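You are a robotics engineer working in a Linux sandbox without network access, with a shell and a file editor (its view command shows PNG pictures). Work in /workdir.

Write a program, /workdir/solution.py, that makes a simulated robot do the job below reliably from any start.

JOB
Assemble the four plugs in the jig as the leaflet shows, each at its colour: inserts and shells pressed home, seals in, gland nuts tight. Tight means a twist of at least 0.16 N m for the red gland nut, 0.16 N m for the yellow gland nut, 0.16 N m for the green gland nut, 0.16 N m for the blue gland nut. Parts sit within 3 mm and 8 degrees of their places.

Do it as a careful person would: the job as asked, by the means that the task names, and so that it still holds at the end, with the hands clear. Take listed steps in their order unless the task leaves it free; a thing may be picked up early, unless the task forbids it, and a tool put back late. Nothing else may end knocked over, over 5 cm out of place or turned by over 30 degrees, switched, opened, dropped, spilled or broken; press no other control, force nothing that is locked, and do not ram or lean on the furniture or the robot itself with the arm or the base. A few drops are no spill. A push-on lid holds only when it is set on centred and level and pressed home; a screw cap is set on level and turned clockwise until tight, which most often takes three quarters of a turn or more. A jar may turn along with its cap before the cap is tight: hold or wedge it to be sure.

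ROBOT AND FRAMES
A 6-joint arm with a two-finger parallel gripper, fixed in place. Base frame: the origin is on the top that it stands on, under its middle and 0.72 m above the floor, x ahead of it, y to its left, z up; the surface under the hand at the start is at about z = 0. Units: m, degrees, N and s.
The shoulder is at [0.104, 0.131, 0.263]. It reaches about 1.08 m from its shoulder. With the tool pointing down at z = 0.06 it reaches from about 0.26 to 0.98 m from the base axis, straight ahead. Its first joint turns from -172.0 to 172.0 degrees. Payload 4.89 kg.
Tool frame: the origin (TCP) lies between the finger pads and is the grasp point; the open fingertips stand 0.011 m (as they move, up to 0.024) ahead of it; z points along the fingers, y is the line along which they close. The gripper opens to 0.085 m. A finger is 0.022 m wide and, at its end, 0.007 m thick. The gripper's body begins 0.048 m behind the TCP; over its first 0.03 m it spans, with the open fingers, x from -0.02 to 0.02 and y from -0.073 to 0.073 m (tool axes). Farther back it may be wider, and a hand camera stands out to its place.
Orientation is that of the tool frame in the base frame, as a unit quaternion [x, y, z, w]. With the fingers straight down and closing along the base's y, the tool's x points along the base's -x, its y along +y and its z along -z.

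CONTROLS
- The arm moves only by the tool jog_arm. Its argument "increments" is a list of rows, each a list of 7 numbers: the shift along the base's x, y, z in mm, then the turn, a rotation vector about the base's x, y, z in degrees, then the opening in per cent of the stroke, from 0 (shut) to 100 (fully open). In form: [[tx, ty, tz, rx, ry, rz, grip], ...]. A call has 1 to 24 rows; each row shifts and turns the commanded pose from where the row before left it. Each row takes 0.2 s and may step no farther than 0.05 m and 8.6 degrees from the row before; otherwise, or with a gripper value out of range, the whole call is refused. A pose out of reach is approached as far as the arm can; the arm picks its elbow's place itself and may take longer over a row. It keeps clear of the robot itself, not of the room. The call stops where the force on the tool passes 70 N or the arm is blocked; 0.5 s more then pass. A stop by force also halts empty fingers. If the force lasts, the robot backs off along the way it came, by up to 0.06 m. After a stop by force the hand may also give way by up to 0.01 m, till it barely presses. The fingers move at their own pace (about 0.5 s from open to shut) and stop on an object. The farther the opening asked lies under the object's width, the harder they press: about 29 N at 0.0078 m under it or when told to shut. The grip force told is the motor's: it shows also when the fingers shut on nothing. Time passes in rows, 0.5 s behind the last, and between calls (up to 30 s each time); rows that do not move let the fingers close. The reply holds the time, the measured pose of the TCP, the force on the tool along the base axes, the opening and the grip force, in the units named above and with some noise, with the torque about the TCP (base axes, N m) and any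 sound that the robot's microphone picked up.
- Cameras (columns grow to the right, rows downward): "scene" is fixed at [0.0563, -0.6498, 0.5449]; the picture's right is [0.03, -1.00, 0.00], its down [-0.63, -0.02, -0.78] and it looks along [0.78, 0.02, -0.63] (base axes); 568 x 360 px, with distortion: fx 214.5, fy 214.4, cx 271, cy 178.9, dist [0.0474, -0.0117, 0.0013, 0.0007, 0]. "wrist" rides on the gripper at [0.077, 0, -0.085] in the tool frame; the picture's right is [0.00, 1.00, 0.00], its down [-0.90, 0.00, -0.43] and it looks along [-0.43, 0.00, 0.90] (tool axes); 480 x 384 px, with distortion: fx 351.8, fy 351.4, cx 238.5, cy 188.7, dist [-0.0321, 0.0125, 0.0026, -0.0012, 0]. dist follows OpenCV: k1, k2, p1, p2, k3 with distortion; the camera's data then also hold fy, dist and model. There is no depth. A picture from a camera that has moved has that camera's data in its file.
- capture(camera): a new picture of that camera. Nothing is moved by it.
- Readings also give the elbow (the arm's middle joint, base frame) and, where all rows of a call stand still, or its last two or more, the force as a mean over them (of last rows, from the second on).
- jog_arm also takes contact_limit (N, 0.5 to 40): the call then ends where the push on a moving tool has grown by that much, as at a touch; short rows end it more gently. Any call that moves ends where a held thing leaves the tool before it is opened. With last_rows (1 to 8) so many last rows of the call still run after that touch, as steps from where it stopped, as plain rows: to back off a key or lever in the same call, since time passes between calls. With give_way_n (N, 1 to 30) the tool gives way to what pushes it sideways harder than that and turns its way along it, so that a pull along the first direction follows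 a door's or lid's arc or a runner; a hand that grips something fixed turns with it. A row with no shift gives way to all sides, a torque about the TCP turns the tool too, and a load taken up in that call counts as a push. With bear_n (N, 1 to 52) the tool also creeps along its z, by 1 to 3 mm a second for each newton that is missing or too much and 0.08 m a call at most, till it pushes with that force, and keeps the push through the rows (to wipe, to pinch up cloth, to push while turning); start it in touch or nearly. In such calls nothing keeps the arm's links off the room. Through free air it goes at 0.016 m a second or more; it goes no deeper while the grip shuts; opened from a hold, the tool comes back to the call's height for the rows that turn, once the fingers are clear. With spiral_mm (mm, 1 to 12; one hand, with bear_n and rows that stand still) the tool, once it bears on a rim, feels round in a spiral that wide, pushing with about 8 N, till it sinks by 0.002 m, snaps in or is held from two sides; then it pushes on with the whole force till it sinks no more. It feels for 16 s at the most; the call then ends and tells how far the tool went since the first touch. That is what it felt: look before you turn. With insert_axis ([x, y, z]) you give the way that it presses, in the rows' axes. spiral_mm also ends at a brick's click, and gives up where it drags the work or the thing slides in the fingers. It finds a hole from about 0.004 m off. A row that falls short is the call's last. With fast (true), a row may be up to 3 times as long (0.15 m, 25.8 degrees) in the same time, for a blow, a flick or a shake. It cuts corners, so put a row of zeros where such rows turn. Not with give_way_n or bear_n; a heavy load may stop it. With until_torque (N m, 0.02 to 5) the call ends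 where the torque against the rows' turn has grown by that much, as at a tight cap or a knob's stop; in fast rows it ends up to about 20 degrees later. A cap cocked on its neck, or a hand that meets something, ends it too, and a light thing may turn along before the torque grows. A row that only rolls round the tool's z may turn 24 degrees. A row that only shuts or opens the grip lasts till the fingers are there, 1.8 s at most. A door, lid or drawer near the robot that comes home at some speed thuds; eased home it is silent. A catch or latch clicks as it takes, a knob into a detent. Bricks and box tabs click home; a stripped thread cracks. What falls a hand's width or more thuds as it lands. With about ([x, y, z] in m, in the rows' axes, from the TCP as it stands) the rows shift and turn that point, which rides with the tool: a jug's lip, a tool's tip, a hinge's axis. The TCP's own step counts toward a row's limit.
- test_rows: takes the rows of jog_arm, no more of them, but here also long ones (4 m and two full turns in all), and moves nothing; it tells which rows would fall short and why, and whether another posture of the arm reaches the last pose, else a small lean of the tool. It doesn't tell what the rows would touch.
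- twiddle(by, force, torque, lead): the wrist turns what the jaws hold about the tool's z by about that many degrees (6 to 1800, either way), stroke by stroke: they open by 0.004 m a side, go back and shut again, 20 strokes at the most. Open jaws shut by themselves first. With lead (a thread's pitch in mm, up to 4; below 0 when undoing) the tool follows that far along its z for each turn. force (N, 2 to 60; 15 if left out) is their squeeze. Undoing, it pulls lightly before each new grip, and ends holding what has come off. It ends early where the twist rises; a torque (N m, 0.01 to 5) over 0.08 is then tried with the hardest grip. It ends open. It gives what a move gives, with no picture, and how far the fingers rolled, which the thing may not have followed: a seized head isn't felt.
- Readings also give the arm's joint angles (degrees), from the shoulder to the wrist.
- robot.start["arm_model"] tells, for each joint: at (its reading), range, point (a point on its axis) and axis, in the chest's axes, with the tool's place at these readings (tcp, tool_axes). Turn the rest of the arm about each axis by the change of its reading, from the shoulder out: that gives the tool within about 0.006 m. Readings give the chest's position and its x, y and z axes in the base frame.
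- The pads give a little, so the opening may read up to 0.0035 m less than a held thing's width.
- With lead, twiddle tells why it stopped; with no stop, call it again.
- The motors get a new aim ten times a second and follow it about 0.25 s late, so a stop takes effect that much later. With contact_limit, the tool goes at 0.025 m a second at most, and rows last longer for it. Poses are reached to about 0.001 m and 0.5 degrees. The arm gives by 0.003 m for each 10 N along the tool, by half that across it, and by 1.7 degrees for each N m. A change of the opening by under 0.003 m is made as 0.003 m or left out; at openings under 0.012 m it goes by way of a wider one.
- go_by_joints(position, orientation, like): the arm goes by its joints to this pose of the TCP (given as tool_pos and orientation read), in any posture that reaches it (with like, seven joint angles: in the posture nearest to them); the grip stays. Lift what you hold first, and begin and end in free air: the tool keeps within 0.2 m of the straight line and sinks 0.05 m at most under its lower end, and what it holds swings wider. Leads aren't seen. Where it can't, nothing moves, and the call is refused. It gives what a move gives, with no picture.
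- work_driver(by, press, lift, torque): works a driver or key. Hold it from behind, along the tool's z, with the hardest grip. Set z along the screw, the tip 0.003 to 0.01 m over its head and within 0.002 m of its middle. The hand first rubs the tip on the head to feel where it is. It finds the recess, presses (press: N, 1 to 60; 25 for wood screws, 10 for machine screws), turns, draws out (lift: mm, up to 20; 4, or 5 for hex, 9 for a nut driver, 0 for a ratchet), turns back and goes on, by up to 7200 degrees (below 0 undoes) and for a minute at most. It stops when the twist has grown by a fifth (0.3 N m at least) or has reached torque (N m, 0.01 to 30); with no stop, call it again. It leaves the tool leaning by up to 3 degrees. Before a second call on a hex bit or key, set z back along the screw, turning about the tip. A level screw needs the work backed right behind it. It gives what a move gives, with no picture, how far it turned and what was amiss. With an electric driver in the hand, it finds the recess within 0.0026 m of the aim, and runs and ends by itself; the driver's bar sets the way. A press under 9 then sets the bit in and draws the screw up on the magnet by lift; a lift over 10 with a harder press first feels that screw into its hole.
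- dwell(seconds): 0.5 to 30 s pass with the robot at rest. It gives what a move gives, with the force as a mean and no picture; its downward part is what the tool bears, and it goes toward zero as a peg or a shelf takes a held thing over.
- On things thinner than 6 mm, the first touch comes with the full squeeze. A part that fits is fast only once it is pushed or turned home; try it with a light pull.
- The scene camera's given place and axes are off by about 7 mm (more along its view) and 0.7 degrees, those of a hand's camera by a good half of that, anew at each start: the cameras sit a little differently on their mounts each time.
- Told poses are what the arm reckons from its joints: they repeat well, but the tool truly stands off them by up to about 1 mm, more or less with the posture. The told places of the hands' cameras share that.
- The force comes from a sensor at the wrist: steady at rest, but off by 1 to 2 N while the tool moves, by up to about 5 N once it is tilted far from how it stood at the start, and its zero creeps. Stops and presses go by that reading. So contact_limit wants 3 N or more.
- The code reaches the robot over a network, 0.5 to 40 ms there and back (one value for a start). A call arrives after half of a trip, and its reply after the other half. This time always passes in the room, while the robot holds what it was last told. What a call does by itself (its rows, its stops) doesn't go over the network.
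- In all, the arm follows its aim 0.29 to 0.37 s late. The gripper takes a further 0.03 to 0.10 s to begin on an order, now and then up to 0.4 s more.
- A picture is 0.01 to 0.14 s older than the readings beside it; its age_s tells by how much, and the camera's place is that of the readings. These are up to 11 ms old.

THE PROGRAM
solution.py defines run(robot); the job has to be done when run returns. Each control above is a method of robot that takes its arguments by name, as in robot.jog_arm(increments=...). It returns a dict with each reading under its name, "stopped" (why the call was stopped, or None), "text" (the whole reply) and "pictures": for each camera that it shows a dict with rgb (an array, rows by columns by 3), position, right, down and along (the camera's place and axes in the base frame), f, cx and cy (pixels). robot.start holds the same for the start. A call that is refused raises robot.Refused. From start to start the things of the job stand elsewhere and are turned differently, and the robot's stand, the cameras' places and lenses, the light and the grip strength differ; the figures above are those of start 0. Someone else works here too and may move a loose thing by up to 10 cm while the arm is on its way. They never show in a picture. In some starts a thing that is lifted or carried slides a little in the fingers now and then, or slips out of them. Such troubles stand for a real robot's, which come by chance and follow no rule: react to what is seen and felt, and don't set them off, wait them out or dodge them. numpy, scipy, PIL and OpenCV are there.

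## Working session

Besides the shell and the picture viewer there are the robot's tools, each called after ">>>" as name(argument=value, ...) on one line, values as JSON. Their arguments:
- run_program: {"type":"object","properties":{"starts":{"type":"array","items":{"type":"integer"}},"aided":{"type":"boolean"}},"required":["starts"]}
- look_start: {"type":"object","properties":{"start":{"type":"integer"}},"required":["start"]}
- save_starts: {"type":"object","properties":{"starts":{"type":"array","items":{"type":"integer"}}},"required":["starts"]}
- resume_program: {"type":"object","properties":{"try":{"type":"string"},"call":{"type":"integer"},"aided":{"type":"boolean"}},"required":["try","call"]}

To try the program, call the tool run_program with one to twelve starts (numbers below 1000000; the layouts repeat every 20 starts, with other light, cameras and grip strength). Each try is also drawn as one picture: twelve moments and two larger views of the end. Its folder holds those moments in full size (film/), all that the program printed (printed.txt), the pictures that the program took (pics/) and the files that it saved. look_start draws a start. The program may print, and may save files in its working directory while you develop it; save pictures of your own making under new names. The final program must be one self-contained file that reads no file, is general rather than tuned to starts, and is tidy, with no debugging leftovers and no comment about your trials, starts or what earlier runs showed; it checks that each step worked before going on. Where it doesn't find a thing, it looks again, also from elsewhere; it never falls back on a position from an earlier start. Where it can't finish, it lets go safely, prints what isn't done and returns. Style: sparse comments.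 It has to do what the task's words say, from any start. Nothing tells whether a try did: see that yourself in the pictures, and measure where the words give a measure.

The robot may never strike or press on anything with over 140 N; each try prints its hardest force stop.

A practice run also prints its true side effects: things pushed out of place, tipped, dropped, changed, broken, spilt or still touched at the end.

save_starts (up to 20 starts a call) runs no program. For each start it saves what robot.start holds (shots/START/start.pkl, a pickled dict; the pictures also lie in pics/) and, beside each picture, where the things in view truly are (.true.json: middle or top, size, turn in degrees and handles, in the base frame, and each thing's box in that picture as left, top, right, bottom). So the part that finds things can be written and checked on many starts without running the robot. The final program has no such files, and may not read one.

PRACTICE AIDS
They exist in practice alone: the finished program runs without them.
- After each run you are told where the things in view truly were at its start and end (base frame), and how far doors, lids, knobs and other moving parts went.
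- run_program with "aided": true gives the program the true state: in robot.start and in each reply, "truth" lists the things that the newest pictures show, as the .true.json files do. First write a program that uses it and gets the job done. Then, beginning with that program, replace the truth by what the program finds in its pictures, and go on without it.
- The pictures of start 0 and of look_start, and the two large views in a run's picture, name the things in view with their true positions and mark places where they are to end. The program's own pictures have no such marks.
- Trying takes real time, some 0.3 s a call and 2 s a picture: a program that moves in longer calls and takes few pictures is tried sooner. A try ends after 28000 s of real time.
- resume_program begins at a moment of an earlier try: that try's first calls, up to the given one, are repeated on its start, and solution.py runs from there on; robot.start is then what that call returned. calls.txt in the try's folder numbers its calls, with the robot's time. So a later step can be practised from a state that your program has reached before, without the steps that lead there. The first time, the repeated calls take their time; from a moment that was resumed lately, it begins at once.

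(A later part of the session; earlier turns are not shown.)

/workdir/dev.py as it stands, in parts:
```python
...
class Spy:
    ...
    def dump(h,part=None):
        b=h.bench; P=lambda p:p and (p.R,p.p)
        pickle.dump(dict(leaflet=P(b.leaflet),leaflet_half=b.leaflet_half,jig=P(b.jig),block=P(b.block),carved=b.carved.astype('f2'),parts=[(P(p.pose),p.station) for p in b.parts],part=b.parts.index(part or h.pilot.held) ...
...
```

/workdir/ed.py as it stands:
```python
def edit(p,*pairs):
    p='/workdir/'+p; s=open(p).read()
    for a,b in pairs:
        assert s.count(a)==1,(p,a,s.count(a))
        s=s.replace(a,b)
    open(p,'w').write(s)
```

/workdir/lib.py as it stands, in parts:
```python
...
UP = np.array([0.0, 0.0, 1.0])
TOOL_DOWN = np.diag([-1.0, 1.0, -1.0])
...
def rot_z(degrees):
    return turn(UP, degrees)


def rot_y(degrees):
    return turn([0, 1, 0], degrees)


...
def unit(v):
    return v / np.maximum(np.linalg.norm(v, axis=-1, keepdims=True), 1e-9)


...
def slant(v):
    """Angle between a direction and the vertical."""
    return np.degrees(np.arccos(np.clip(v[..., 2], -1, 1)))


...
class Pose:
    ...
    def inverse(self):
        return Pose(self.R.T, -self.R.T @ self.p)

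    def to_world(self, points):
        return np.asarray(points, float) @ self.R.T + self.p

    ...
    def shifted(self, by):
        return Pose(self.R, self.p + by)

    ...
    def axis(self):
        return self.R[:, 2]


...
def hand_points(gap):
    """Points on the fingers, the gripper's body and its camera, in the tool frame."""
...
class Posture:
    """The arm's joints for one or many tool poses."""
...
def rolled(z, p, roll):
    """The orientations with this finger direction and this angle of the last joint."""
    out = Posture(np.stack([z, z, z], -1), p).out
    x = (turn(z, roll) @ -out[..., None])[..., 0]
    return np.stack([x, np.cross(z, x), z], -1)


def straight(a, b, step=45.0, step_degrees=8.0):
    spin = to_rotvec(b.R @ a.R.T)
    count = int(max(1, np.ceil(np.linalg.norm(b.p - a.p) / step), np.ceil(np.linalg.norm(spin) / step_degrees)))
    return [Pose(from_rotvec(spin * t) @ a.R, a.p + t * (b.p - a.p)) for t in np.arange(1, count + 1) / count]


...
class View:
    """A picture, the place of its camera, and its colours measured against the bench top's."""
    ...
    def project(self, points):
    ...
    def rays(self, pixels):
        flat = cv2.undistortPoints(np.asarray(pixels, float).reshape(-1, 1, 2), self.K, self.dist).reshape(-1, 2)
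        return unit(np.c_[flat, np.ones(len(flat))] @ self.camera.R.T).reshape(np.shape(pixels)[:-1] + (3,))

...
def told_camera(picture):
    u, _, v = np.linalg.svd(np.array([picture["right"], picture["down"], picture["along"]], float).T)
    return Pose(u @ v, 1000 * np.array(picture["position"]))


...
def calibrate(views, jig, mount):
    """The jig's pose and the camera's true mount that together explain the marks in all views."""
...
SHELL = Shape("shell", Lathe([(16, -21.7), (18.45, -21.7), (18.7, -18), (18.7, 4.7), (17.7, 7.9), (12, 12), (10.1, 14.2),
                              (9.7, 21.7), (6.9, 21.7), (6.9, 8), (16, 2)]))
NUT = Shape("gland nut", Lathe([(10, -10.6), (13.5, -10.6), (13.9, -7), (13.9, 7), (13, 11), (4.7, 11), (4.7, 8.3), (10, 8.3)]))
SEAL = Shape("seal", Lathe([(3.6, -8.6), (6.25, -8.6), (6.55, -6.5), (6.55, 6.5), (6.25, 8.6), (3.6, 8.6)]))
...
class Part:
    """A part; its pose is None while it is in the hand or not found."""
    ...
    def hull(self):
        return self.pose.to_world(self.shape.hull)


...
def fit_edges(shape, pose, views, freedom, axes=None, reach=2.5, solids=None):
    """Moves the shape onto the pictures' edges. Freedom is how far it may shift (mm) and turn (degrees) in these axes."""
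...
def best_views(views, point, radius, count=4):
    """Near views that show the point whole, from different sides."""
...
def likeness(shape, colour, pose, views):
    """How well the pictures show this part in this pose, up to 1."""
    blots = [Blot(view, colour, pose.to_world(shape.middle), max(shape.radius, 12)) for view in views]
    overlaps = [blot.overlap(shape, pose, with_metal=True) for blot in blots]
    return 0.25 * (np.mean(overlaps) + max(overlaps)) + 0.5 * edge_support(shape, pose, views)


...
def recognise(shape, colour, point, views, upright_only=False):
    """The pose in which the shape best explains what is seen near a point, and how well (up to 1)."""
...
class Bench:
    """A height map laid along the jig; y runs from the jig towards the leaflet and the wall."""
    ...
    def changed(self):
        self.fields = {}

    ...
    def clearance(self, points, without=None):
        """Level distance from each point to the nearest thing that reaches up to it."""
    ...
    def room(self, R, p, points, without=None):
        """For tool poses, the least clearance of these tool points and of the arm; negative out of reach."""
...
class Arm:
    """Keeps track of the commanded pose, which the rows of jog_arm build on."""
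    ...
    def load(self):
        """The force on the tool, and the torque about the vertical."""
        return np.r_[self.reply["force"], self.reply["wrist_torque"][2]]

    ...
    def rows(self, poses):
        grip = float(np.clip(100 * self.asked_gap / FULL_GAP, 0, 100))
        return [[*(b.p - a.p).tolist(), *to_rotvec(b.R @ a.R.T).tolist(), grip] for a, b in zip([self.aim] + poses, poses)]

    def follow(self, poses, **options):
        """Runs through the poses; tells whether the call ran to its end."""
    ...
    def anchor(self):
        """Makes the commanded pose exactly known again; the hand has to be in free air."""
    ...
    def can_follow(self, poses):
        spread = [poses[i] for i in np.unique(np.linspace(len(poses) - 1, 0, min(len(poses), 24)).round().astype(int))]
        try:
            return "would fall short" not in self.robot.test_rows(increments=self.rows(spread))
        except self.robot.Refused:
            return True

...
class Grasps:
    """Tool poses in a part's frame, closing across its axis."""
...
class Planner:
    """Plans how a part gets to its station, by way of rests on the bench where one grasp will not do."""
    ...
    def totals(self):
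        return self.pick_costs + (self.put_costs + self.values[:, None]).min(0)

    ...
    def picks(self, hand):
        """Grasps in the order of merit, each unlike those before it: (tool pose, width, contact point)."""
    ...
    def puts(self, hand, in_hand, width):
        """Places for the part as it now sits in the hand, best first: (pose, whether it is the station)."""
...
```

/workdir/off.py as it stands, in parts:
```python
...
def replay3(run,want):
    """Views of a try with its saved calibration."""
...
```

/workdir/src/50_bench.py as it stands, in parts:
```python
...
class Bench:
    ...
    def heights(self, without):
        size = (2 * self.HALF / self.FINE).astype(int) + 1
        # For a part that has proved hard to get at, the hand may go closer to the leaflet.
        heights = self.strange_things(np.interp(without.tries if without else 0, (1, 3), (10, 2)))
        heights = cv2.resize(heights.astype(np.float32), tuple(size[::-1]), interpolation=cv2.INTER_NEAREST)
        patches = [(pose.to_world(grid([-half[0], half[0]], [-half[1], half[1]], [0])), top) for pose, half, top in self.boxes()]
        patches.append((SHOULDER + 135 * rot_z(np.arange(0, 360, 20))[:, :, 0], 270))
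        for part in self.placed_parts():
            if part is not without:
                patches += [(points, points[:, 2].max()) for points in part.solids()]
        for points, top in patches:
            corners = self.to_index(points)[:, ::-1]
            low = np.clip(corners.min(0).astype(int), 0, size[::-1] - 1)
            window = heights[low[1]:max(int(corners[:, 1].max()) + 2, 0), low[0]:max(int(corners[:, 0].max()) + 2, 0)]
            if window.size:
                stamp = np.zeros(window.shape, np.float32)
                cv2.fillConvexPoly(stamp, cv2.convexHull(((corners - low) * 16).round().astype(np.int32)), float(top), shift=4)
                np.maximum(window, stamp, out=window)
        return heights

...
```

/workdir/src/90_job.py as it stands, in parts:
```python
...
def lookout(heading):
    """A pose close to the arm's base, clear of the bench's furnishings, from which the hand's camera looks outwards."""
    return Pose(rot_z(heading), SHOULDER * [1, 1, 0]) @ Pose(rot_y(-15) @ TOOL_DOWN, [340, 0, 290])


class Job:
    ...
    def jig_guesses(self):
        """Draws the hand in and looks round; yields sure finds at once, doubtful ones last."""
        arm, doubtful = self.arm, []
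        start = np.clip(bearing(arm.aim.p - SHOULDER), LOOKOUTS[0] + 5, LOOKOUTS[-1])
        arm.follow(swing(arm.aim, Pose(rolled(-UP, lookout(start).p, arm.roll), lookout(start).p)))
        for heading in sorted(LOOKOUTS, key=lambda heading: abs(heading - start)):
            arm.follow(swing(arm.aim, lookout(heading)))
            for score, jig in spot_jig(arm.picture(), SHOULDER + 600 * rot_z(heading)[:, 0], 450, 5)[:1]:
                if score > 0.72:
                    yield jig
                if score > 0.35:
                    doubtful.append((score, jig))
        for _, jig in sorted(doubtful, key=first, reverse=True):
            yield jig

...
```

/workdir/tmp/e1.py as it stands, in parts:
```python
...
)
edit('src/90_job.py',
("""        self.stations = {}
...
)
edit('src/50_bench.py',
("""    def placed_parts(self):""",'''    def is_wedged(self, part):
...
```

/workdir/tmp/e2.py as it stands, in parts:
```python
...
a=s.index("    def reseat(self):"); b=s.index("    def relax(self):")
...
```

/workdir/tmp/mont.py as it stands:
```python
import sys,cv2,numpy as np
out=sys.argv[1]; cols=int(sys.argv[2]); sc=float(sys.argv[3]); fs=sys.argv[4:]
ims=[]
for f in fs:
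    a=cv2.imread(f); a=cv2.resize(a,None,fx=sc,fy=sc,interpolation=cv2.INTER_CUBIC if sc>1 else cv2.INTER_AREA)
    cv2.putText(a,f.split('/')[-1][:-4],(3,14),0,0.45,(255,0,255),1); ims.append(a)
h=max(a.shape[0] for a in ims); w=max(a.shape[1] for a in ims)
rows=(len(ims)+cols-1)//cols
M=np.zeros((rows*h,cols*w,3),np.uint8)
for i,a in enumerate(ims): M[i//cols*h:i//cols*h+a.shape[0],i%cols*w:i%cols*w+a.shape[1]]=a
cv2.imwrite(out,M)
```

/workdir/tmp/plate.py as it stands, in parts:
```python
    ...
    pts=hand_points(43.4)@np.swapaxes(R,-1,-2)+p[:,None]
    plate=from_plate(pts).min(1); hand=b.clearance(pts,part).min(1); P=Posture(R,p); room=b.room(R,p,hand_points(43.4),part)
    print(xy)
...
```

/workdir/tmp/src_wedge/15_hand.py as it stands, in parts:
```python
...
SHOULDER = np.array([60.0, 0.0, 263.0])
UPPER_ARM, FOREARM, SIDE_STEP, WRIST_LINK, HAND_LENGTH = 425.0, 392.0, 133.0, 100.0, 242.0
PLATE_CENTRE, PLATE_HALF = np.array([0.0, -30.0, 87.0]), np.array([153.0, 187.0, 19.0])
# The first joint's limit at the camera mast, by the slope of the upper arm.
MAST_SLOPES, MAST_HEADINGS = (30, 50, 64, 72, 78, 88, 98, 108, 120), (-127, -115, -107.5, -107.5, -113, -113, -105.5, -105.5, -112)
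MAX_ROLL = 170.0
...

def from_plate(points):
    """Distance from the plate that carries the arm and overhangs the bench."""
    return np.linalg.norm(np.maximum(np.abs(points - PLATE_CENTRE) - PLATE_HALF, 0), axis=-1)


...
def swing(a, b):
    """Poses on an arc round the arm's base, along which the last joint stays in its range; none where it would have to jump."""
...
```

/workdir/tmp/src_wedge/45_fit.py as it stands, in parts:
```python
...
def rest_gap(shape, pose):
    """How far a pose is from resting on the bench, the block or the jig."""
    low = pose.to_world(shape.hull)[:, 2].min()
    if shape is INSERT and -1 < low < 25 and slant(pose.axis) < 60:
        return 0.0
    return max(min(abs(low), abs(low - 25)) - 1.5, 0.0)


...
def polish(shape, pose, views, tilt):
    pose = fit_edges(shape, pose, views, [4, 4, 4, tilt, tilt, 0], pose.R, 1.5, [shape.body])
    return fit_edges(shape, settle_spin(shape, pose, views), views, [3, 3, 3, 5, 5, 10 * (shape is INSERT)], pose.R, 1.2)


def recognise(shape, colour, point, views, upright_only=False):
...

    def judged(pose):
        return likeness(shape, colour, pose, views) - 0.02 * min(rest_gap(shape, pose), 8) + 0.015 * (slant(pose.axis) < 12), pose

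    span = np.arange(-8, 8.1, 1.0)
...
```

```bash
cd /workdir; python - <<'E'
import json,glob,numpy as np
out=[]
for f in sorted(glob.glob('runs/053_start211/pics/*_wrist.json')):
    d=json.load(open(f)); p=np.array(d['position'])*1000; a=np.array(d['along']); v=np.array([154,-86,22])-p
    if a@v/np.linalg.norm(v)>0.93 and np.linalg.norm(v)<420: out.append((f[:-5]+'.png',p.round(),round(np.linalg.norm(v))))
print(len(out))
seen=[]
for f,p,n in out:
    if all(np.linalg.norm(p-q)>30 for _,q in seen): seen.append((f,p)); print(f,p,n)
open('tmp/fl.txt','w').write(' '.join(f for f,_ in seen[:6]))
E
python tmp/mont.py tmp/m.png 3 1 $(cat tmp/fl.txt)
```

```text
17
runs/053_start211/pics/287_wrist.png [ 306. -183.  138.] 215
runs/053_start211/pics/290_wrist.png [ 204. -297.  197.] 279
runs/053_start211/pics/295_wrist.png [ 210. -172.  190.] 197
runs/053_start211/pics/489_wrist.png [ 315. -130.  112.] 189
runs/053_start211/pics/492_wrist.png [ 208. -281.  247.] 303
runs/053_start211/pics/514_wrist.png [ 286. -218.  168.] 237
runs/053_start211/pics/517_wrist.png [354. -32. 134.] 236
runs/053_start211/pics/523_wrist.png [340. -87. 168.] 236
runs/053_start211/pics/526_wrist.png [ 256. -262.  247.] 303
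```

View /workdir/tmp/m.png

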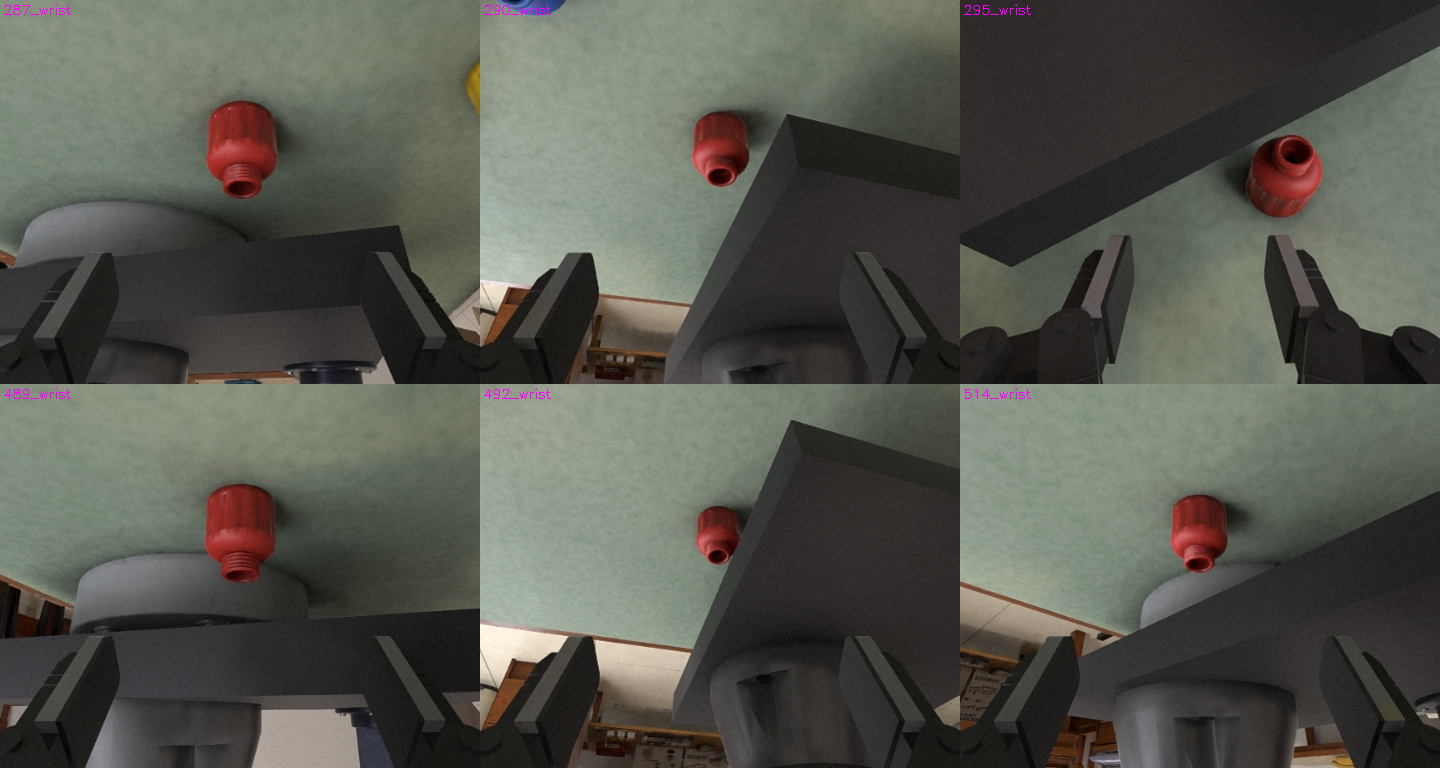

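```bash
cd /workdir; cat > tmp/near.py <<'E'
import json,glob,numpy as np,sys
d0,x,y,z,lo,hi=sys.argv[1],*map(float,sys.argv[2:7])
fs=sorted(glob.glob(d0+'/pics/*_wrist.json'),key=lambda f:int(f.split('/')[-1].split('_')[0]))
for f in fs:
    n=int(f.split('/')[-1].split('_')[0])
    d=json.load(open(f)); p=np.array(d['position'])*1000; a=np.array(d['along']); v=np.array([x,y,z])-p
    if lo<=n<=hi and a@v/np.linalg.norm(v)>0.9 and np.linalg.norm(v)<300: print(f[:-5]+'.png')
E
python - <<'E'
import sys,json; sys.path.insert(0,'/workdir')
from lib import *
d=json.load(open('runs/053_start211/pics/489_wrist.json')); d['rgb']=np.zeros((384,480,3),np.uint8); v=View(d,told_camera(d))
for px in [(190,169),(100,183),(280,180)]:
    r=v.rays(np.array(px,float)); q=v.camera.p-r*v.camera.p[2]/r[2]; print(q.round(),np.hypot(*q[:2]).round())
E
python tmp/near.py runs/053_start215 446 -360 11 1000 3000 | wc -l; python tmp/mont.py tmp/m.png 4 0.75 $(python tmp/near.py runs/053_start215 446 -360 11 1000 3000 | tail -12)
```

```text
[101. -35.   0.] 107.0
[96. 45.  0.] 106.0
[ 65. -95.   0.] 115.0
22
numpy/_core/fromnumeric.py:3860: RuntimeWarning: Mean of empty slice.
  return _methods._mean(a, axis=axis, dtype=dtype,
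numpy/_core/_methods.py:136: RuntimeWarning: invalid value encountered in divide
  ret = um.true_divide(
numpy/_core/_methods.py:144: RuntimeWarning: invalid value encountered in divide
  ret = ret.dtype.type(ret / rcount)
```

View /workdir/tmp/m.png

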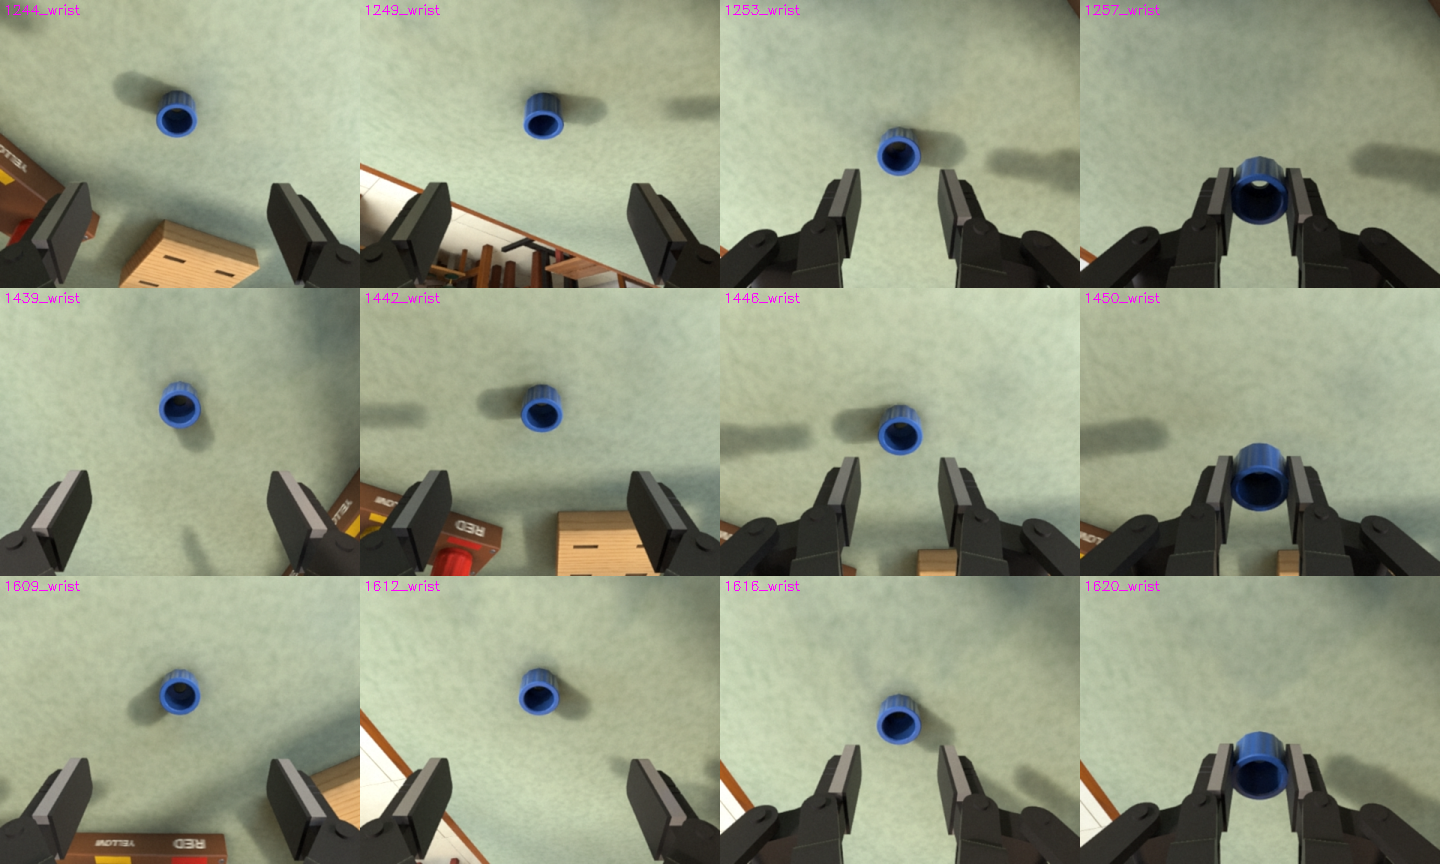

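```bash
cd /workdir; python tmp/near.py runs/053_start216 441 -397 19 0 3000 | wc -l; python tmp/mont.py tmp/m.png 6 0.5 $(python tmp/near.py runs/053_start216 441 -397 19 0 3000 | head -36)
```

```text
45
```

View /workdir/tmp/m.png

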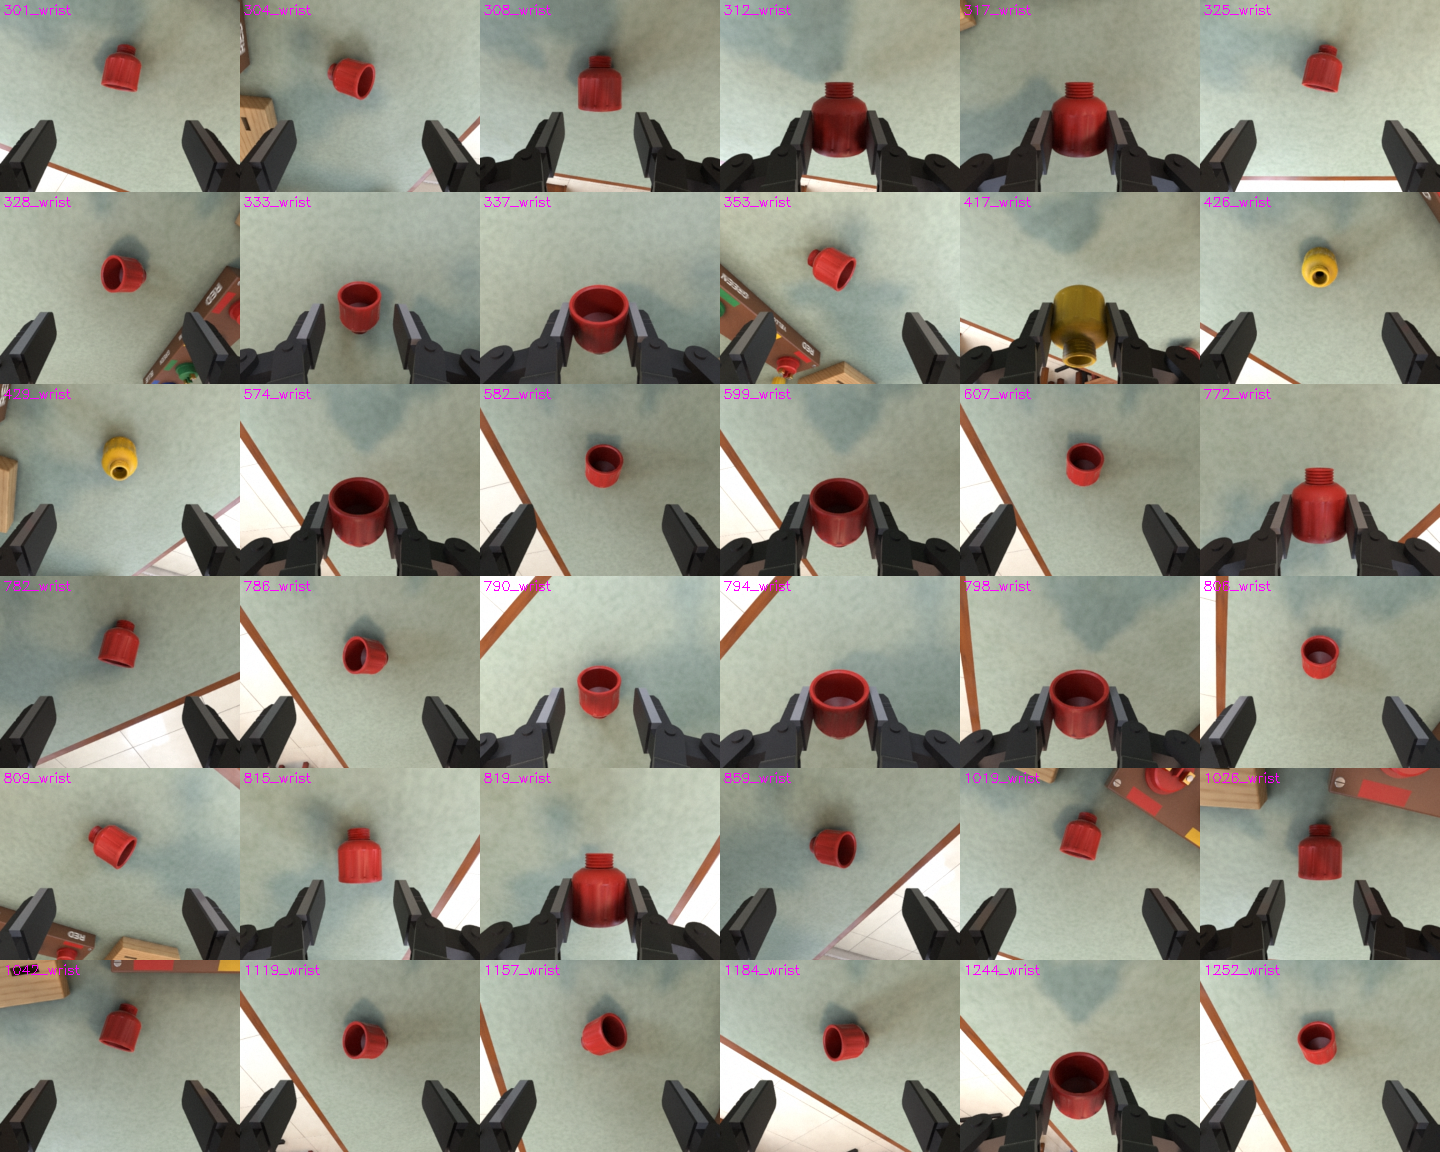

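```bash
cd /workdir; cat > tmp/lying.py <<'E'
import sys,time; sys.path.insert(0,'/workdir')
from lib import *
np.set_printoptions(precision=1,suppress=True,linewidth=150)
jig=Pose(rot_z(-45),[657.5,-289.5,26])
def bench_with(shape,xy,R):
    b=Bench(jig); b.carved[:]=0; b.leaflet=b.frame@Pose(np.eye(3),[0,215,0]); b.leaflet_half=210
    b.block=Pose(rot_z(-38),[468,-109,12])
    part=Part(shape,'red'); part.pose=Pose(R,[*xy,-(shape.hull@R.T)[:,2].min()]); b.parts=[part]
    return b,part
station=jig@Pose(np.eye(3),[-111,0,0]); hand=Pose(TOOL_DOWN,[450,-400,200])
for shape,tilts in((SHELL,(90,180)),(NUT,(90,180)),(SEAL,(90,))):
 for tilt in tilts:
  for h in range(0,360,45) if tilt==90 else (0,):
    b,part=bench_with(shape,(441,-397),rot_z(h)@rot_y(tilt)); steps=[]
    for k in range(5):
        pl=Planner(b,part,station); r=next(pl.picks(hand),None)
        if r is None: steps.append('none'); break
        tool,w,c=r; inh=tool.inverse()@part.pose
        place,home=next(pl.puts(tool,inh,w))
        steps.append(f"[tool {slant(-tool.axis):.0f} lean {np.degrees(np.arccos(-inh.axis[2])):.0f} total {pl.totals().min():.1f} -> tilt {slant(place.axis):.0f} tool {slant(-(place@inh.inverse()).axis):.0f}{' HOME' if home else ''}]")
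        if home: break
        part.rests.append(place); part.pose=place; b.changed()
    print(shape.name,tilt,h,*steps)
E
time python tmp/lying.py
```

```text
shell 90 0 [tool 50 lean 40 total 9.1 -> tilt 0 tool 40] [tool 0 lean 0 total 0.0 -> tilt 0 tool 0 HOME]
shell 90 45 [tool 50 lean 40 total 9.1 -> tilt 0 tool 40] [tool 0 lean 0 total 0.0 -> tilt 0 tool 0 HOME]
shell 90 90 [tool 30 lean 60 total 9.4 -> tilt 0 tool 60] [tool 0 lean 0 total 0.0 -> tilt 0 tool 0 HOME]
shell 90 135 [tool 0 lean 90 total 15.4 -> tilt 90 tool 0] [tool 40 lean 50 total 9.1 -> tilt 0 tool 50] [tool 0 lean 0 total 0.0 -> tilt 0 tool 0 HOME]
shell 90 180 [tool 40 lean 50 total 9.1 -> tilt 0 tool 50] [tool 0 lean 0 total 0.0 -> tilt 0 tool 0 HOME]
shell 90 225 [tool 40 lean 50 total 9.1 -> tilt 0 tool 50] [tool 0 lean 0 total 0.0 -> tilt 0 tool 0 HOME]
shell 90 270 [tool 50 lean 40 total 9.1 -> tilt 0 tool 40] [tool 0 lean 0 total 0.0 -> tilt 0 tool 0 HOME]
shell 90 315 [tool 50 lean 40 total 9.1 -> tilt 0 tool 40] [tool 0 lean 0 total 0.0 -> tilt 0 tool 0 HOME]
shell 180 0 [tool 40 lean 140 total 18.3 -> tilt 90 tool 50] [tool 40 lean 50 total 9.1 -> tilt 0 tool 50] [tool 0 lean nan total 0.0 -> tilt 0 tool 0 HOME]
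gland nut 90 0 [tool 50 lean 40 total 9.3 -> tilt 0 tool 40] [tool 0 lean 0 total 0.0 -> tilt 0 tool 0 HOME]
gland nut 90 45 [tool 50 lean 40 total 9.3 -> tilt 0 tool 40] [tool 0 lean 0 total 0.0 -> tilt 0 tool 0 HOME]
gland nut 90 90 [tool 30 lean 60 total 9.9 -> tilt 0 tool 60] [tool 0 lean 0 total 0.0 -> tilt 0 tool 0 HOME]
gland nut 90 135 [tool 0 lean 90 total 15.6 -> tilt 90 tool 0] [tool 40 lean 50 total 9.3 -> tilt 0 tool 50] [tool 0 lean 0 total 0.0 -> tilt 0 tool 0 HOME]
gland nut 90 180 [tool 40 lean 50 total 9.3 -> tilt 0 tool 50] [tool 0 lean 0 total 0.0 -> tilt 0 tool 0 HOME]
gland nut 90 225 [tool 40 lean 50 total 9.3 -> tilt 0 tool 50] [tool 0 lean 0 total 0.0 -> tilt 0 tool 0 HOME]
gland nut 90 270 [tool 50 lean 40 total 9.3 -> tilt 0 tool 40] [tool 0 lean 0 total 0.0 -> tilt 0 tool 0 HOME]
gland nut 90 315 [tool 50 lean 40 total 9.3 -> tilt 0 tool 40] [tool 0 lean 0 total 0.0 -> tilt 0 tool 0 HOME]
gland nut 180 0 [tool 60 lean 120 total 19.3 -> tilt 90 tool 30] [tool 50 lean 40 total 9.3 -> tilt 0 tool 40] [tool 0 lean 0 total 0.0 -> tilt 0 tool 0 HOME]
seal 90 0 [tool 60 lean 30 total 10.4 -> tilt 0 tool 30] [tool 0 lean 0 total 0.0 -> tilt 0 tool 0 HOME]
seal 90 45 [tool 50 lean 40 total 11.3 -> tilt 0 tool 40] [tool 0 lean 0 total 0.0 -> tilt 0 tool 0 HOME]
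seal 90 90 [tool 0 lean 90 total 16.7 -> tilt 90 tool 0] [tool 60 lean 30 total 10.4 -> tilt 0 tool 30] [tool 0 lean 0 total 0.0 -> tilt 0 tool 0 HOME]
seal 90 135 [tool 0 lean 90 total 16.7 -> tilt 90 tool 0] [tool 60 lean 30 total 10.4 -> tilt 0 tool 30] [tool 0 lean 0 total 0.0 -> tilt 0 tool 0 HOME]
seal 90 180 [tool 50 lean 40 total 11.3 -> tilt 0 tool 40] [tool 0 lean 0 total 0.0 -> tilt 0 tool 0 HOME]
seal 90 225 [tool 60 lean 30 total 10.4 -> tilt 0 tool 30] [tool 0 lean 0 total 0.0 -> tilt 0 tool 0 HOME]
seal 90 270 [tool 60 lean 30 total 10.4 -> tilt 0 tool 30] [tool 0 lean 0 total 0.0 -> tilt 0 tool 0 HOME]
seal 90 315 [tool 60 lean 30 total 10.4 -> tilt 0 tool 30] [tool 0 lean 0 total 0.0 -> tilt 0 tool 0 HOME]/workdir/tmp/lying.py:20: RuntimeWarning: invalid value encountered in arccos
  steps.append(f"[tool {slant(-tool.axis):.0f} lean {np.degrees(np.arccos(-inh.axis[2])):.0f} total {pl.totals().min():.1f} -> tilt {slant(place.axis):.0f} tool {slant(-(place@inh.inverse()).axis):.0f}{' HOME' if home else ''}]")

real	2m46.868s
user	2m28.710s
sys	0m17.354s
```

```bash
cd /workdir; df -h . | tail -1; du -sh runs; cat off.py | head -90; ls runs | tr '\n' ' ' | tail -c 1500
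```

```text
/dev/vda        252G   11G   71G  14% /
9.2G	runs
"""Offline helpers: rebuild views from a logged try."""
import sys; sys.path.insert(0,'/workdir')
from lib import *
from dev import *
import glob
class Fake:
    def __init__(s,start): s.start=start
    def capture(s,camera): return s.cur
def replay(run,tags=None):
    meta=pickle.load(open(run+'/meta.pkl','rb')); S=load(run+'/shots.pkl')
    f=Fake(S[0]); arm=Arm(f); arm.told_mount=Pose(*meta['told']); arm.mount=Pose(*meta['mount']); V=[]
    for i,r in enumerate(S):
        if i and tags and not tags(r): continue
        f.cur=r; arm.reply=r; v=arm.picture(); v.tag=r['tag']; v.n=r['n']; v.truth=r['truth']; v.gap=arm.gap
        if i==0: arm.bench_tint=v.bench_tint
        V.append(v)
    return meta,V
DATA=[d for d in sorted(glob.glob('/workdir/runs/01[345]_start*')) if glob.glob(d+'/meta.pkl')]
SH={'insert':INSERT,'shell':SHELL,'nut':NUT,'seal':SEAL}
def shape_of(name): return SH[name.split()[-1]]
def draw(shape,pose,v,size=56,out=280):
    c=v.project(pose.p); s=v.K[0,0]/np.linalg.norm(pose.p-v.camera.p); k=out/(size*s)
    M=np.array([[k,0,out/2-k*c[0]],[0,k,out/2-k*c[1]]]); im=cv2.warpAffine(np.clip(v.rgb[:,:,::-1]*1.25,0,255).astype(np.uint8),M,(out,out),flags=cv2.INTER_CUBIC)
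    P,_=shape.edges(pose.to_local(v.camera.p))
    for q in v.project(pose.to_world(P))@M[:,:2].T+M[:,2]: cv2.circle(im,(int(q[0]*16),int(q[1]*16)),14,(255,255,255),-1,cv2.LINE_AA,4)
    return im
def sheet(ims,cols,path='/workdir/tmp/a.png'):
    ims=list(ims); ims+=[ims[0]*0]*(-len(ims)%cols); cv2.imwrite(path,np.vstack([np.hstack(ims[i:i+cols]) for i in range(0,len(ims),cols)]))
def shots(run):
    with open(run+'/shots.pkl','rb') as f:
        while True:
            try: yield pickle.load(f)
            except EOFError: return
def replay2(run,want):
    """Views of a full try (recalibrated); want(shot) picks them."""
    cal=[]; f=None
    def make(r):
        f.cur=r; arm.reply=r; v=arm.picture(mask_fingers=r['tag']!='check_hold'); v.tag=r['tag']; v.n=r['n']; v.truth=r['truth']; v.gap=arm.gap; return v
    for r in shots(run):
        if 'wrist' not in r['pictures']: continue
        if f is None: f=Fake(r); arm=Arm(f)
        if r['tag']=='':
            cal.append(make(r)); arm.bench_tint=cal[0].bench_tint; continue
        if cal:
            jig=Pose(*pickle.load(open([d for d in DATA if int(d.split('start')[1])==int(run.split('start')[1])%20][0]+'/meta.pkl','rb'))['jig'])
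            jig,arm.mount=calibrate(cal,jig,arm.mount); cal=None
        if want(r): v=make(r); v.jig=jig; yield v
def replay3(run,want):
    """Views of a try with its saved calibration."""
    m=pickle.load(open(run+'/meta2.pkl','rb')); f=None
    for r in shots(run):
        if 'wrist' not in r['pictures']: continue
        first_=f is None
        if first_: f=Fake(r); arm=Arm(f); arm.told_mount=Pose(*m['told']); arm.mount=Pose(*m['mount'])
        if first_ or want(r):
            f.cur=r; arm.reply=r; v=arm.picture(mask_fingers=r['tag']!='check_hold'); v.tag=r['tag']; v.n=r['n']; v.truth=r['truth']; v.gap=arm.gap; v.jig=Pose(*m['jig'])
            if first_: arm.bench_tint=v.bench_tint
            if want(r): yield v
18_start11 018_start2 018_start3 018_start4 018_start5 018_start6 018_start7 018_start8 018_start9 019_start1 019_start8 020_start1 020_start10 020_start12 020_start13 020_start14 020_start15 020_start16 020_start17 020_start18 020_start19 020_start8 021_start12 022_start12 023_start12 024_start12 025_start17 026_start17 027_start12 028_start12 029_start20 029_start21 029_start22 029_start25 029_start27 029_start28 029_start29 029_start33 029_start36 029_start37 030_start20 031_start20 032_start20 032_start28 032_start32 032_start43 032_start44 032_start46 032_start50 032_start51 032_start54 032_start55 032_start58 032_start59 033_start55 034_start100 034_start101 034_start102 034_start103 034_start104 034_start105 034_start106 034_start107 034_start108 034_start109 040_start1000 040_start1005 040_start1008 040_start1014 040_start1022 040_start103 040_start1031 040_start1041 040_start1047 040_start1049 040_start1072 040_start1082 041_start2 042_start2 043_start1000 043_start1005 043_start1008 043_start1013 043_start1014 043_start1016 043_start102 043_start103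 043_start1031 043_start1041 043_start1047 043_start1082 044_start200 044_start201 044_start202 044_start203 044_start204 044_start205 044_start206 044_start207 044_start208 044_start209 045_start12 046_start12 047_start12 048_start12 049_start12 049_start32 050_start12 051_start12 052_start12 053_start210 053_start211 053_start213 053_start214 053_start215 053_start216 053_start217 053_start218 053_start219 053_start222 
```

```bash
cd /workdir; cat >> off.py <<'E'
import json,warnings
def from_pics(run,jig):
    """Views of an unaided try by picture number, recalibrated."""
    fs={int(f.split('/')[-1].split('_')[0]):f for f in glob.glob(run+'/pics/*_wrist.json')}
    def raw(n,tint=None):
        d=json.load(open(fs[n])); d['rgb']=cv2.imread(fs[n][:-5]+'.png')[:,:,::-1]; v=View(d,told_camera(d),tint); v.tool=v.camera; v.n=n; return v
    ns=sorted(fs)[1:14]; V=[raw(n) for n in ns]; V=[v for v in V if np.linalg.norm(v.camera.p-jig.p)<400 and v.camera.axis@unit(jig.p-v.camera.p)>0.98]
    tint=V[0].bench_tint; V=[raw(v.n,tint) for v in V]
    jig,mount=calibrate(V,jig,Pose(np.eye(3),np.zeros(3)))
    def get(n): v=raw(n,tint); v.camera=v.tool@mount; return v
    return get,sorted(fs)
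E
cat > tmp/flip.py <<'E'
from off import *
def both(colour,p,views):
    q,pose=recognise(NUT,colour,np.array(p,float),views)
    if pose is None: return
    views=best_views(views,pose.p,NUT.radius)
    twin=fit_edges(NUT,pose@Pose(rot_y(180),np.zeros(3)),views,[3,3,3,5,5,0],pose.R,1.2)
    return round(float(slant(pose.axis))),[round(float(likeness(NUT,colour,x,views)),2) for x in(pose,twin)]
get,ns=from_pics('runs/053_start215',Pose(rot_z(-45),[657.5,-289.5,26]))
for pair in[(1244,1249),(1439,1442),(1609,1612)]: print(pair,both('blue',(446,-360,11),[get(n) for n in pair]))
for run in['runs/043_start1000','runs/043_start1013','runs/043_start1047','runs/043_start102','runs/032_start54']:
    V=list(replay3(run,lambda r:r['tag']=='locate')); out=[]
    for a,b in zip(V,V[1:]):
        if b.n-a.n>6: continue
        for t in a.truth:
            c=np.array(t['centre'])*1000
            if t['name'].endswith('nut') and c[2]<30 and all(np.linalg.norm(v.project(c)-[240,150])<40 for v in(a,b)): out.append((t['tilt'],both(t['name'].split()[0],c,[a,b])))
    print(run,out)
E
PYTHONPATH=. python tmp/flip.py
```

```text
Traceback (most recent call last):
  File "/workdir/tmp/flip.py", line 1, in <module>
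    from off import *
  File "/workdir/off.py", line 3, in <module>
    from lib import *
  File "/workdir/lib.py", line 7, in <module>
    import cv2
ModuleNotFoundError: No module named 'cv2'
```

```bash
cd /workdir; echo $PYTHONPATH; sed -i '1s/.*/import sys; sys.path.insert(0,"\/workdir")\nfrom off import */' tmp/flip.py; python tmp/flip.py
```

```text
(1244, 1249) (8, [0.06, 0.05])
(1439, 1442) (5, [0.79, 0.86])
(1609, 1612) (3, [0.77, 0.85])
runs/043_start1000 [(0, (1, [0.92, 0.76])), (0, (0, [0.91, 0.76])), (0, (1, [0.92, 0.76])), (0, (1, [0.91, 0.75])), (0, (1, [0.92, 0.75]))]
runs/043_start1013 [(0, (2, [0.93, 0.79])), (0, (1, [0.92, 0.77])), (0, (0, [0.93, 0.78])), (0, (1, [0.81, 0.7])), (0, (1, [0.91, 0.77]))]
runs/043_start1047 [(0, (1, [0.9, 0.77])), (0, (2, [0.92, 0.75])), (0, (1, [0.89, 0.74])), (0, (2, [0.93, 0.79])), (0, (1, [0.93, 0.78]))]
runs/043_start102 [(0, (1, [0.92, 0.78])), (0, (1, [0.92, 0.76])), (0, (1, [0.9, 0.78])), (0, (1, [0.92, 0.77])), (0, (1, [0.91, 0.77]))]
runs/032_start54 [(0, (1, [0.92, 0.75])), (0, (1, [0.91, 0.76])), (0, (1, [0.9, 0.74])), (0, (1, [0.92, 0.76]))]
```

```bash
cd /workdir; grep -n "from_plate\|PLATE" src/*.py; python - <<'E'
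from ed import edit
edit('src/45_fit.py',("""    def judged(pose):
        return likeness(shape, colour, pose, views) - 0.02 * min(rest_gap(shape, pose), 8) + 0.015 * (slant(pose.axis) < 12), pose
""","""    def merit(pose):
        return likeness(shape, colour, pose, views) - 0.02 * min(rest_gap(shape, pose), 8) + 0.015 * (slant(pose.axis) < 12)

    def judged(pose):
        # A nut has the same outline both ways round.
        twins = [polish(shape, Pose(pose.R @ rot_y(180), pose.p), views, 4)] if shape is NUT else []
        return max(((merit(option), option) for option in [pose] + twins), key=first)
"""))
edit('src/15_hand.py',('''def from_plate(points):
    """Distance from the plate that carries the arm and overhangs the bench."""
    return np.linalg.norm(np.maximum(np.abs(points - PLATE_CENTRE) - PLATE_HALF, 0), axis=-1)
''','''def from_base(points):
    """Distance from the arm's base: a round foot, a plate that overhangs the bench, and the turret on that."""
    z = points[..., 2]
    plate = np.linalg.norm(np.maximum(np.abs(points - PLATE_CENTRE) - PLATE_HALF, 0), axis=-1)
    foot = np.linalg.norm(points[..., :2], axis=-1) - FOOT_RADIUS
    turret = np.linalg.norm((points - SHOULDER)[..., :2], axis=-1) - TURRET_RADIUS
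    return np.minimum(plate, np.where(z < PLATE_CENTRE[2], foot, np.where(z < TURRET_HEIGHT, turret, np.inf)))
'''),("PLATE_CENTRE, PLATE_HALF = np.array([0.0, -30.0, 87.0]), np.array([153.0, 187.0, 19.0])\n","PLATE_CENTRE, PLATE_HALF = np.array([0.0, -30.0, 87.0]), np.array([153.0, 187.0, 19.0])\nFOOT_RADIUS, TURRET_RADIUS, TURRET_HEIGHT = 112.0, 135.0, 281.0\n"))
edit('src/50_bench.py',("        patches.append((SHOULDER + 135 * rot_z(np.arange(0, 360, 20))[:, :, 0], 270))\n",""))
edit('src/90_job.py',("                    doubtful.append((score, jig))\n        for _, jig in sorted(doubtful, key=first, reverse=True):\n","                    doubtful.append((score, heading, jig))\n        for _, heading, jig in sorted(doubtful, key=first, reverse=True):\n            arm.follow(swing(arm.aim, lookout(heading)))\n"))
E
sed -i 's/from_plate/from_base/g' src/*.py tmp/plate.py; ./build.sh; python tmp/plate.py | grep -A40 '^(154' | grep -v "room -" | cut -c1-110; python tmp/flip.py | cut -c1-150
```

```text
src/15_hand.py:7:PLATE_CENTRE, PLATE_HALF = np.array([0.0, -30.0, 87.0]), np.array([153.0, 187.0, 19.0])
src/15_hand.py:14:def from_plate(points):
src/15_hand.py:16:    return np.linalg.norm(np.maximum(np.abs(points - PLATE_CENTRE) - PLATE_HALF, 0), axis=-1)
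src/50_bench.py:60:        ignored = self.covered(self.boxes()[:1], 0) | (from_plate(self.cells) < 70)
src/50_bench.py:81:        return is_low & (self.behind_leaflet(points, 0) < 3) & (from_plate(points) > 20)
src/50_bench.py:140:        return np.where(level < 0, -1.0, np.minimum(field[level, i, j] / 4 - self.FINE / 2, from_plate(points) - 1))
src/80_handling.py:31:            if self.bench.room(R, p, hand_points(gap), part).min() > 1 and from_plate(points @ tool.R.T + p[:, None]).min() > 2:
(154, -86)
 tilt 60 toward 150 camup True plate 8.1 hand 7.1 room 7.1 reach True roll -14 head -57 side -0.39 fold -0.89 
 tilt 60 toward 150 camup True plate 8.1 hand 7.1 room 7.1 reach True roll -14 head -57 side -0.39 fold -0.89 
(1244, 1249) (8, [0.06, 0.05])
(1439, 1442) (178, [0.86, 0.78])
(1609, 1612) (178, [0.85, 0.76])
runs/043_start1000 [(0, (1, [0.92, 0.76])), (0, (0, [0.91, 0.76])), (0, (1, [0.92, 0.76])), (0, (1, [0.91, 0.75])), (0, (1, [0.92, 0.75]))]
runs/043_start1013 [(0, (2, [0.93, 0.79])), (0, (1, [0.92, 0.77])), (0, (0, [0.93, 0.78])), (0, (1, [0.81, 0.7])), (0, (1, [0.91, 0.77]))]
runs/043_start1047 [(0, (1, [0.9, 0.77])), (0, (2, [0.92, 0.75])), (0, (1, [0.89, 0.74])), (0, (2, [0.93, 0.79])), (0, (1, [0.93, 0.78]))]
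runs/043_start102 [(0, (1, [0.92, 0.78])), (0, (1, [0.92, 0.76])), (0, (1, [0.9, 0.78])), (0, (1, [0.92, 0.77])), (0, (1, [0.91, 0.77]))]
runs/032_start54 [(0, (1, [0.92, 0.75])), (0, (1, [0.91, 0.76])), (0, (1, [0.9, 0.74])), (0, (1, [0.92, 0.76]))]
```

```bash
cd /workdir; cat > solution.py <<'E'
import sys; sys.path.insert(0,'/workdir'); sys.path.insert(0,'/workdir/tmp')
from lib import *
from dev import *
from plate import bench_with
def run(robot):
    arm=Arm(robot)
    arm.follow(swing(arm.aim,Pose(rolled(-UP,lookout(-25).p,0),lookout(-25).p))); arm.anchor()
    out=[]; rng=np.random.default_rng(0)
    for xy in [(154,-86),(140,-130),(175,-40),(200,0),(120,-200),(160,-110),(220,-80),(60,-240),(180,80)]:
        b,part=bench_with(SHELL,xy)
        g=Grasps(SHELL,part.pose); R,p=part.pose.R@g.R,part.pose.to_world(g.p)
        pts=hand_points(43.4)@np.swapaxes(R,-1,-2)+p[:,None]
        hand=b.clearance(pts,part).min(1); P=Posture(R,p); room=b.room(R,p,hand_points(43.4),part)
        idx=np.flatnonzero((hand>1)&(slant(-R[...,2])<75)&(g.cost<0.35)&(np.abs(P.roll)<170)&np.isfinite(P.elbow[:,2]))
        for i in rng.permutation(idx)[:70]:
            tool=Pose(R[i],p[i]); above=tool.shifted(-60*tool.axis)
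            way=swing(arm.aim,above)
            if not way: continue
            way=[way[j] for j in np.unique(np.linspace(0,len(way)-1,18).round().astype(int))]+straight(above,tool,10)
            try: r=robot.test_rows(increments=arm.rows(way[-24:]))
            except robot.Refused as e: continue
            out.append(dict(xy=xy,R=R[i],p=p[i],hand=hand[i],room=room[i],short=r.get('would fall short'),text=r['text'] if 'text' in r else str(r),n=len(way[-24:])))
    pickle.dump(out,open('reach.pkl','wb')); print(len(out))
E
```

```text
(no output)
```

>>> run_program(starts=[11], aided=true)

```text
start 11: the program ran to its end; ended at 10 s after 124 calls; force stops 0; side effects: none; picture: runs/054_start11/film.png
truly, at the start (base frame, m): cord seal middle [0.423, -0.305, 0.009], turned 7.0 degrees; cord seal middle [0.206, -0.379, 0.009], turned -86.0 degrees; red pin insert middle [0.785, -0.311, 0.018], turned -172.0 degrees; red plug shell middle [0.162, -0.146, 0.022], turned -84.0 degrees; red gland nut middle [0.841, -0.42, 0.011], turned -33.0 degrees; yellow pin insert middle [0.88, -0.143, 0.022], turned -101.0 degrees; yellow plug shell middle [0.166, -0.281, 0.022], turned -82.0 degrees; yellow gland nut middle [0.719, -0.292, 0.011], turned -146.0 degrees; green pin insert middle [0.626, -0.297, 0.022], turned -152.0 degrees; green plug shell middle [0.368, -0.11, 0.022], turned -48.0 degrees; green gland nut middle [0.677, -0.352, 0.011], turned 97.0 degrees; blue pin insert middle [0.678, -0.136, 0.027], turned -170.0 degrees; blue plug shell middle [0.274, -0.23, 0.022], turned -89.0 degrees; blue gland nut middle [0.868, -0.288, 0.011], turned -60.0 degrees; plug leaflet middle [0.481, -0.515, 0.133], turned 175.0 degrees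; slotted block middle [0.717, -0.162, 0.012], turned -170.0 degrees
truly, at the end (base frame, m): cord seal middle [0.423, -0.305, 0.009], turned 7.0 degrees; cord seal middle [0.286, -0.372, 0.009], turned 5.0 degrees; cord seal middle [0.206, -0.379, 0.009], turned -86.0 degrees; red pin insert middle [0.785, -0.311, 0.018], turned -172.0 degrees; red plug shell middle [0.162, -0.146, 0.022], turned -84.0 degrees; red gland nut middle [0.841, -0.42, 0.011], turned -33.0 degrees; yellow pin insert middle [0.88, -0.143, 0.022], turned -101.0 degrees; yellow plug shell middle [0.166, -0.281, 0.022], turned -82.0 degrees; yellow gland nut middle [0.719, -0.292, 0.011], turned -146.0 degrees; green pin insert middle [0.626, -0.297, 0.022], turned -152.0 degrees; green plug shell middle [0.368, -0.11, 0.022], turned -48.0 degrees; green gland nut middle [0.677, -0.352, 0.011], turned 97.0 degrees; blue pin insert middle [0.678, -0.136, 0.027], turned -170.0 degrees; blue plug shell middle [0.274, -0.23, 0.022], turned -89.0 degrees; blue gland nut middle [0.868, -0.288, 0.011], turned -60.0 degrees; plug leaflet middle [0.481, -0.515, 0.133], turned 175.0 degrees
122
```

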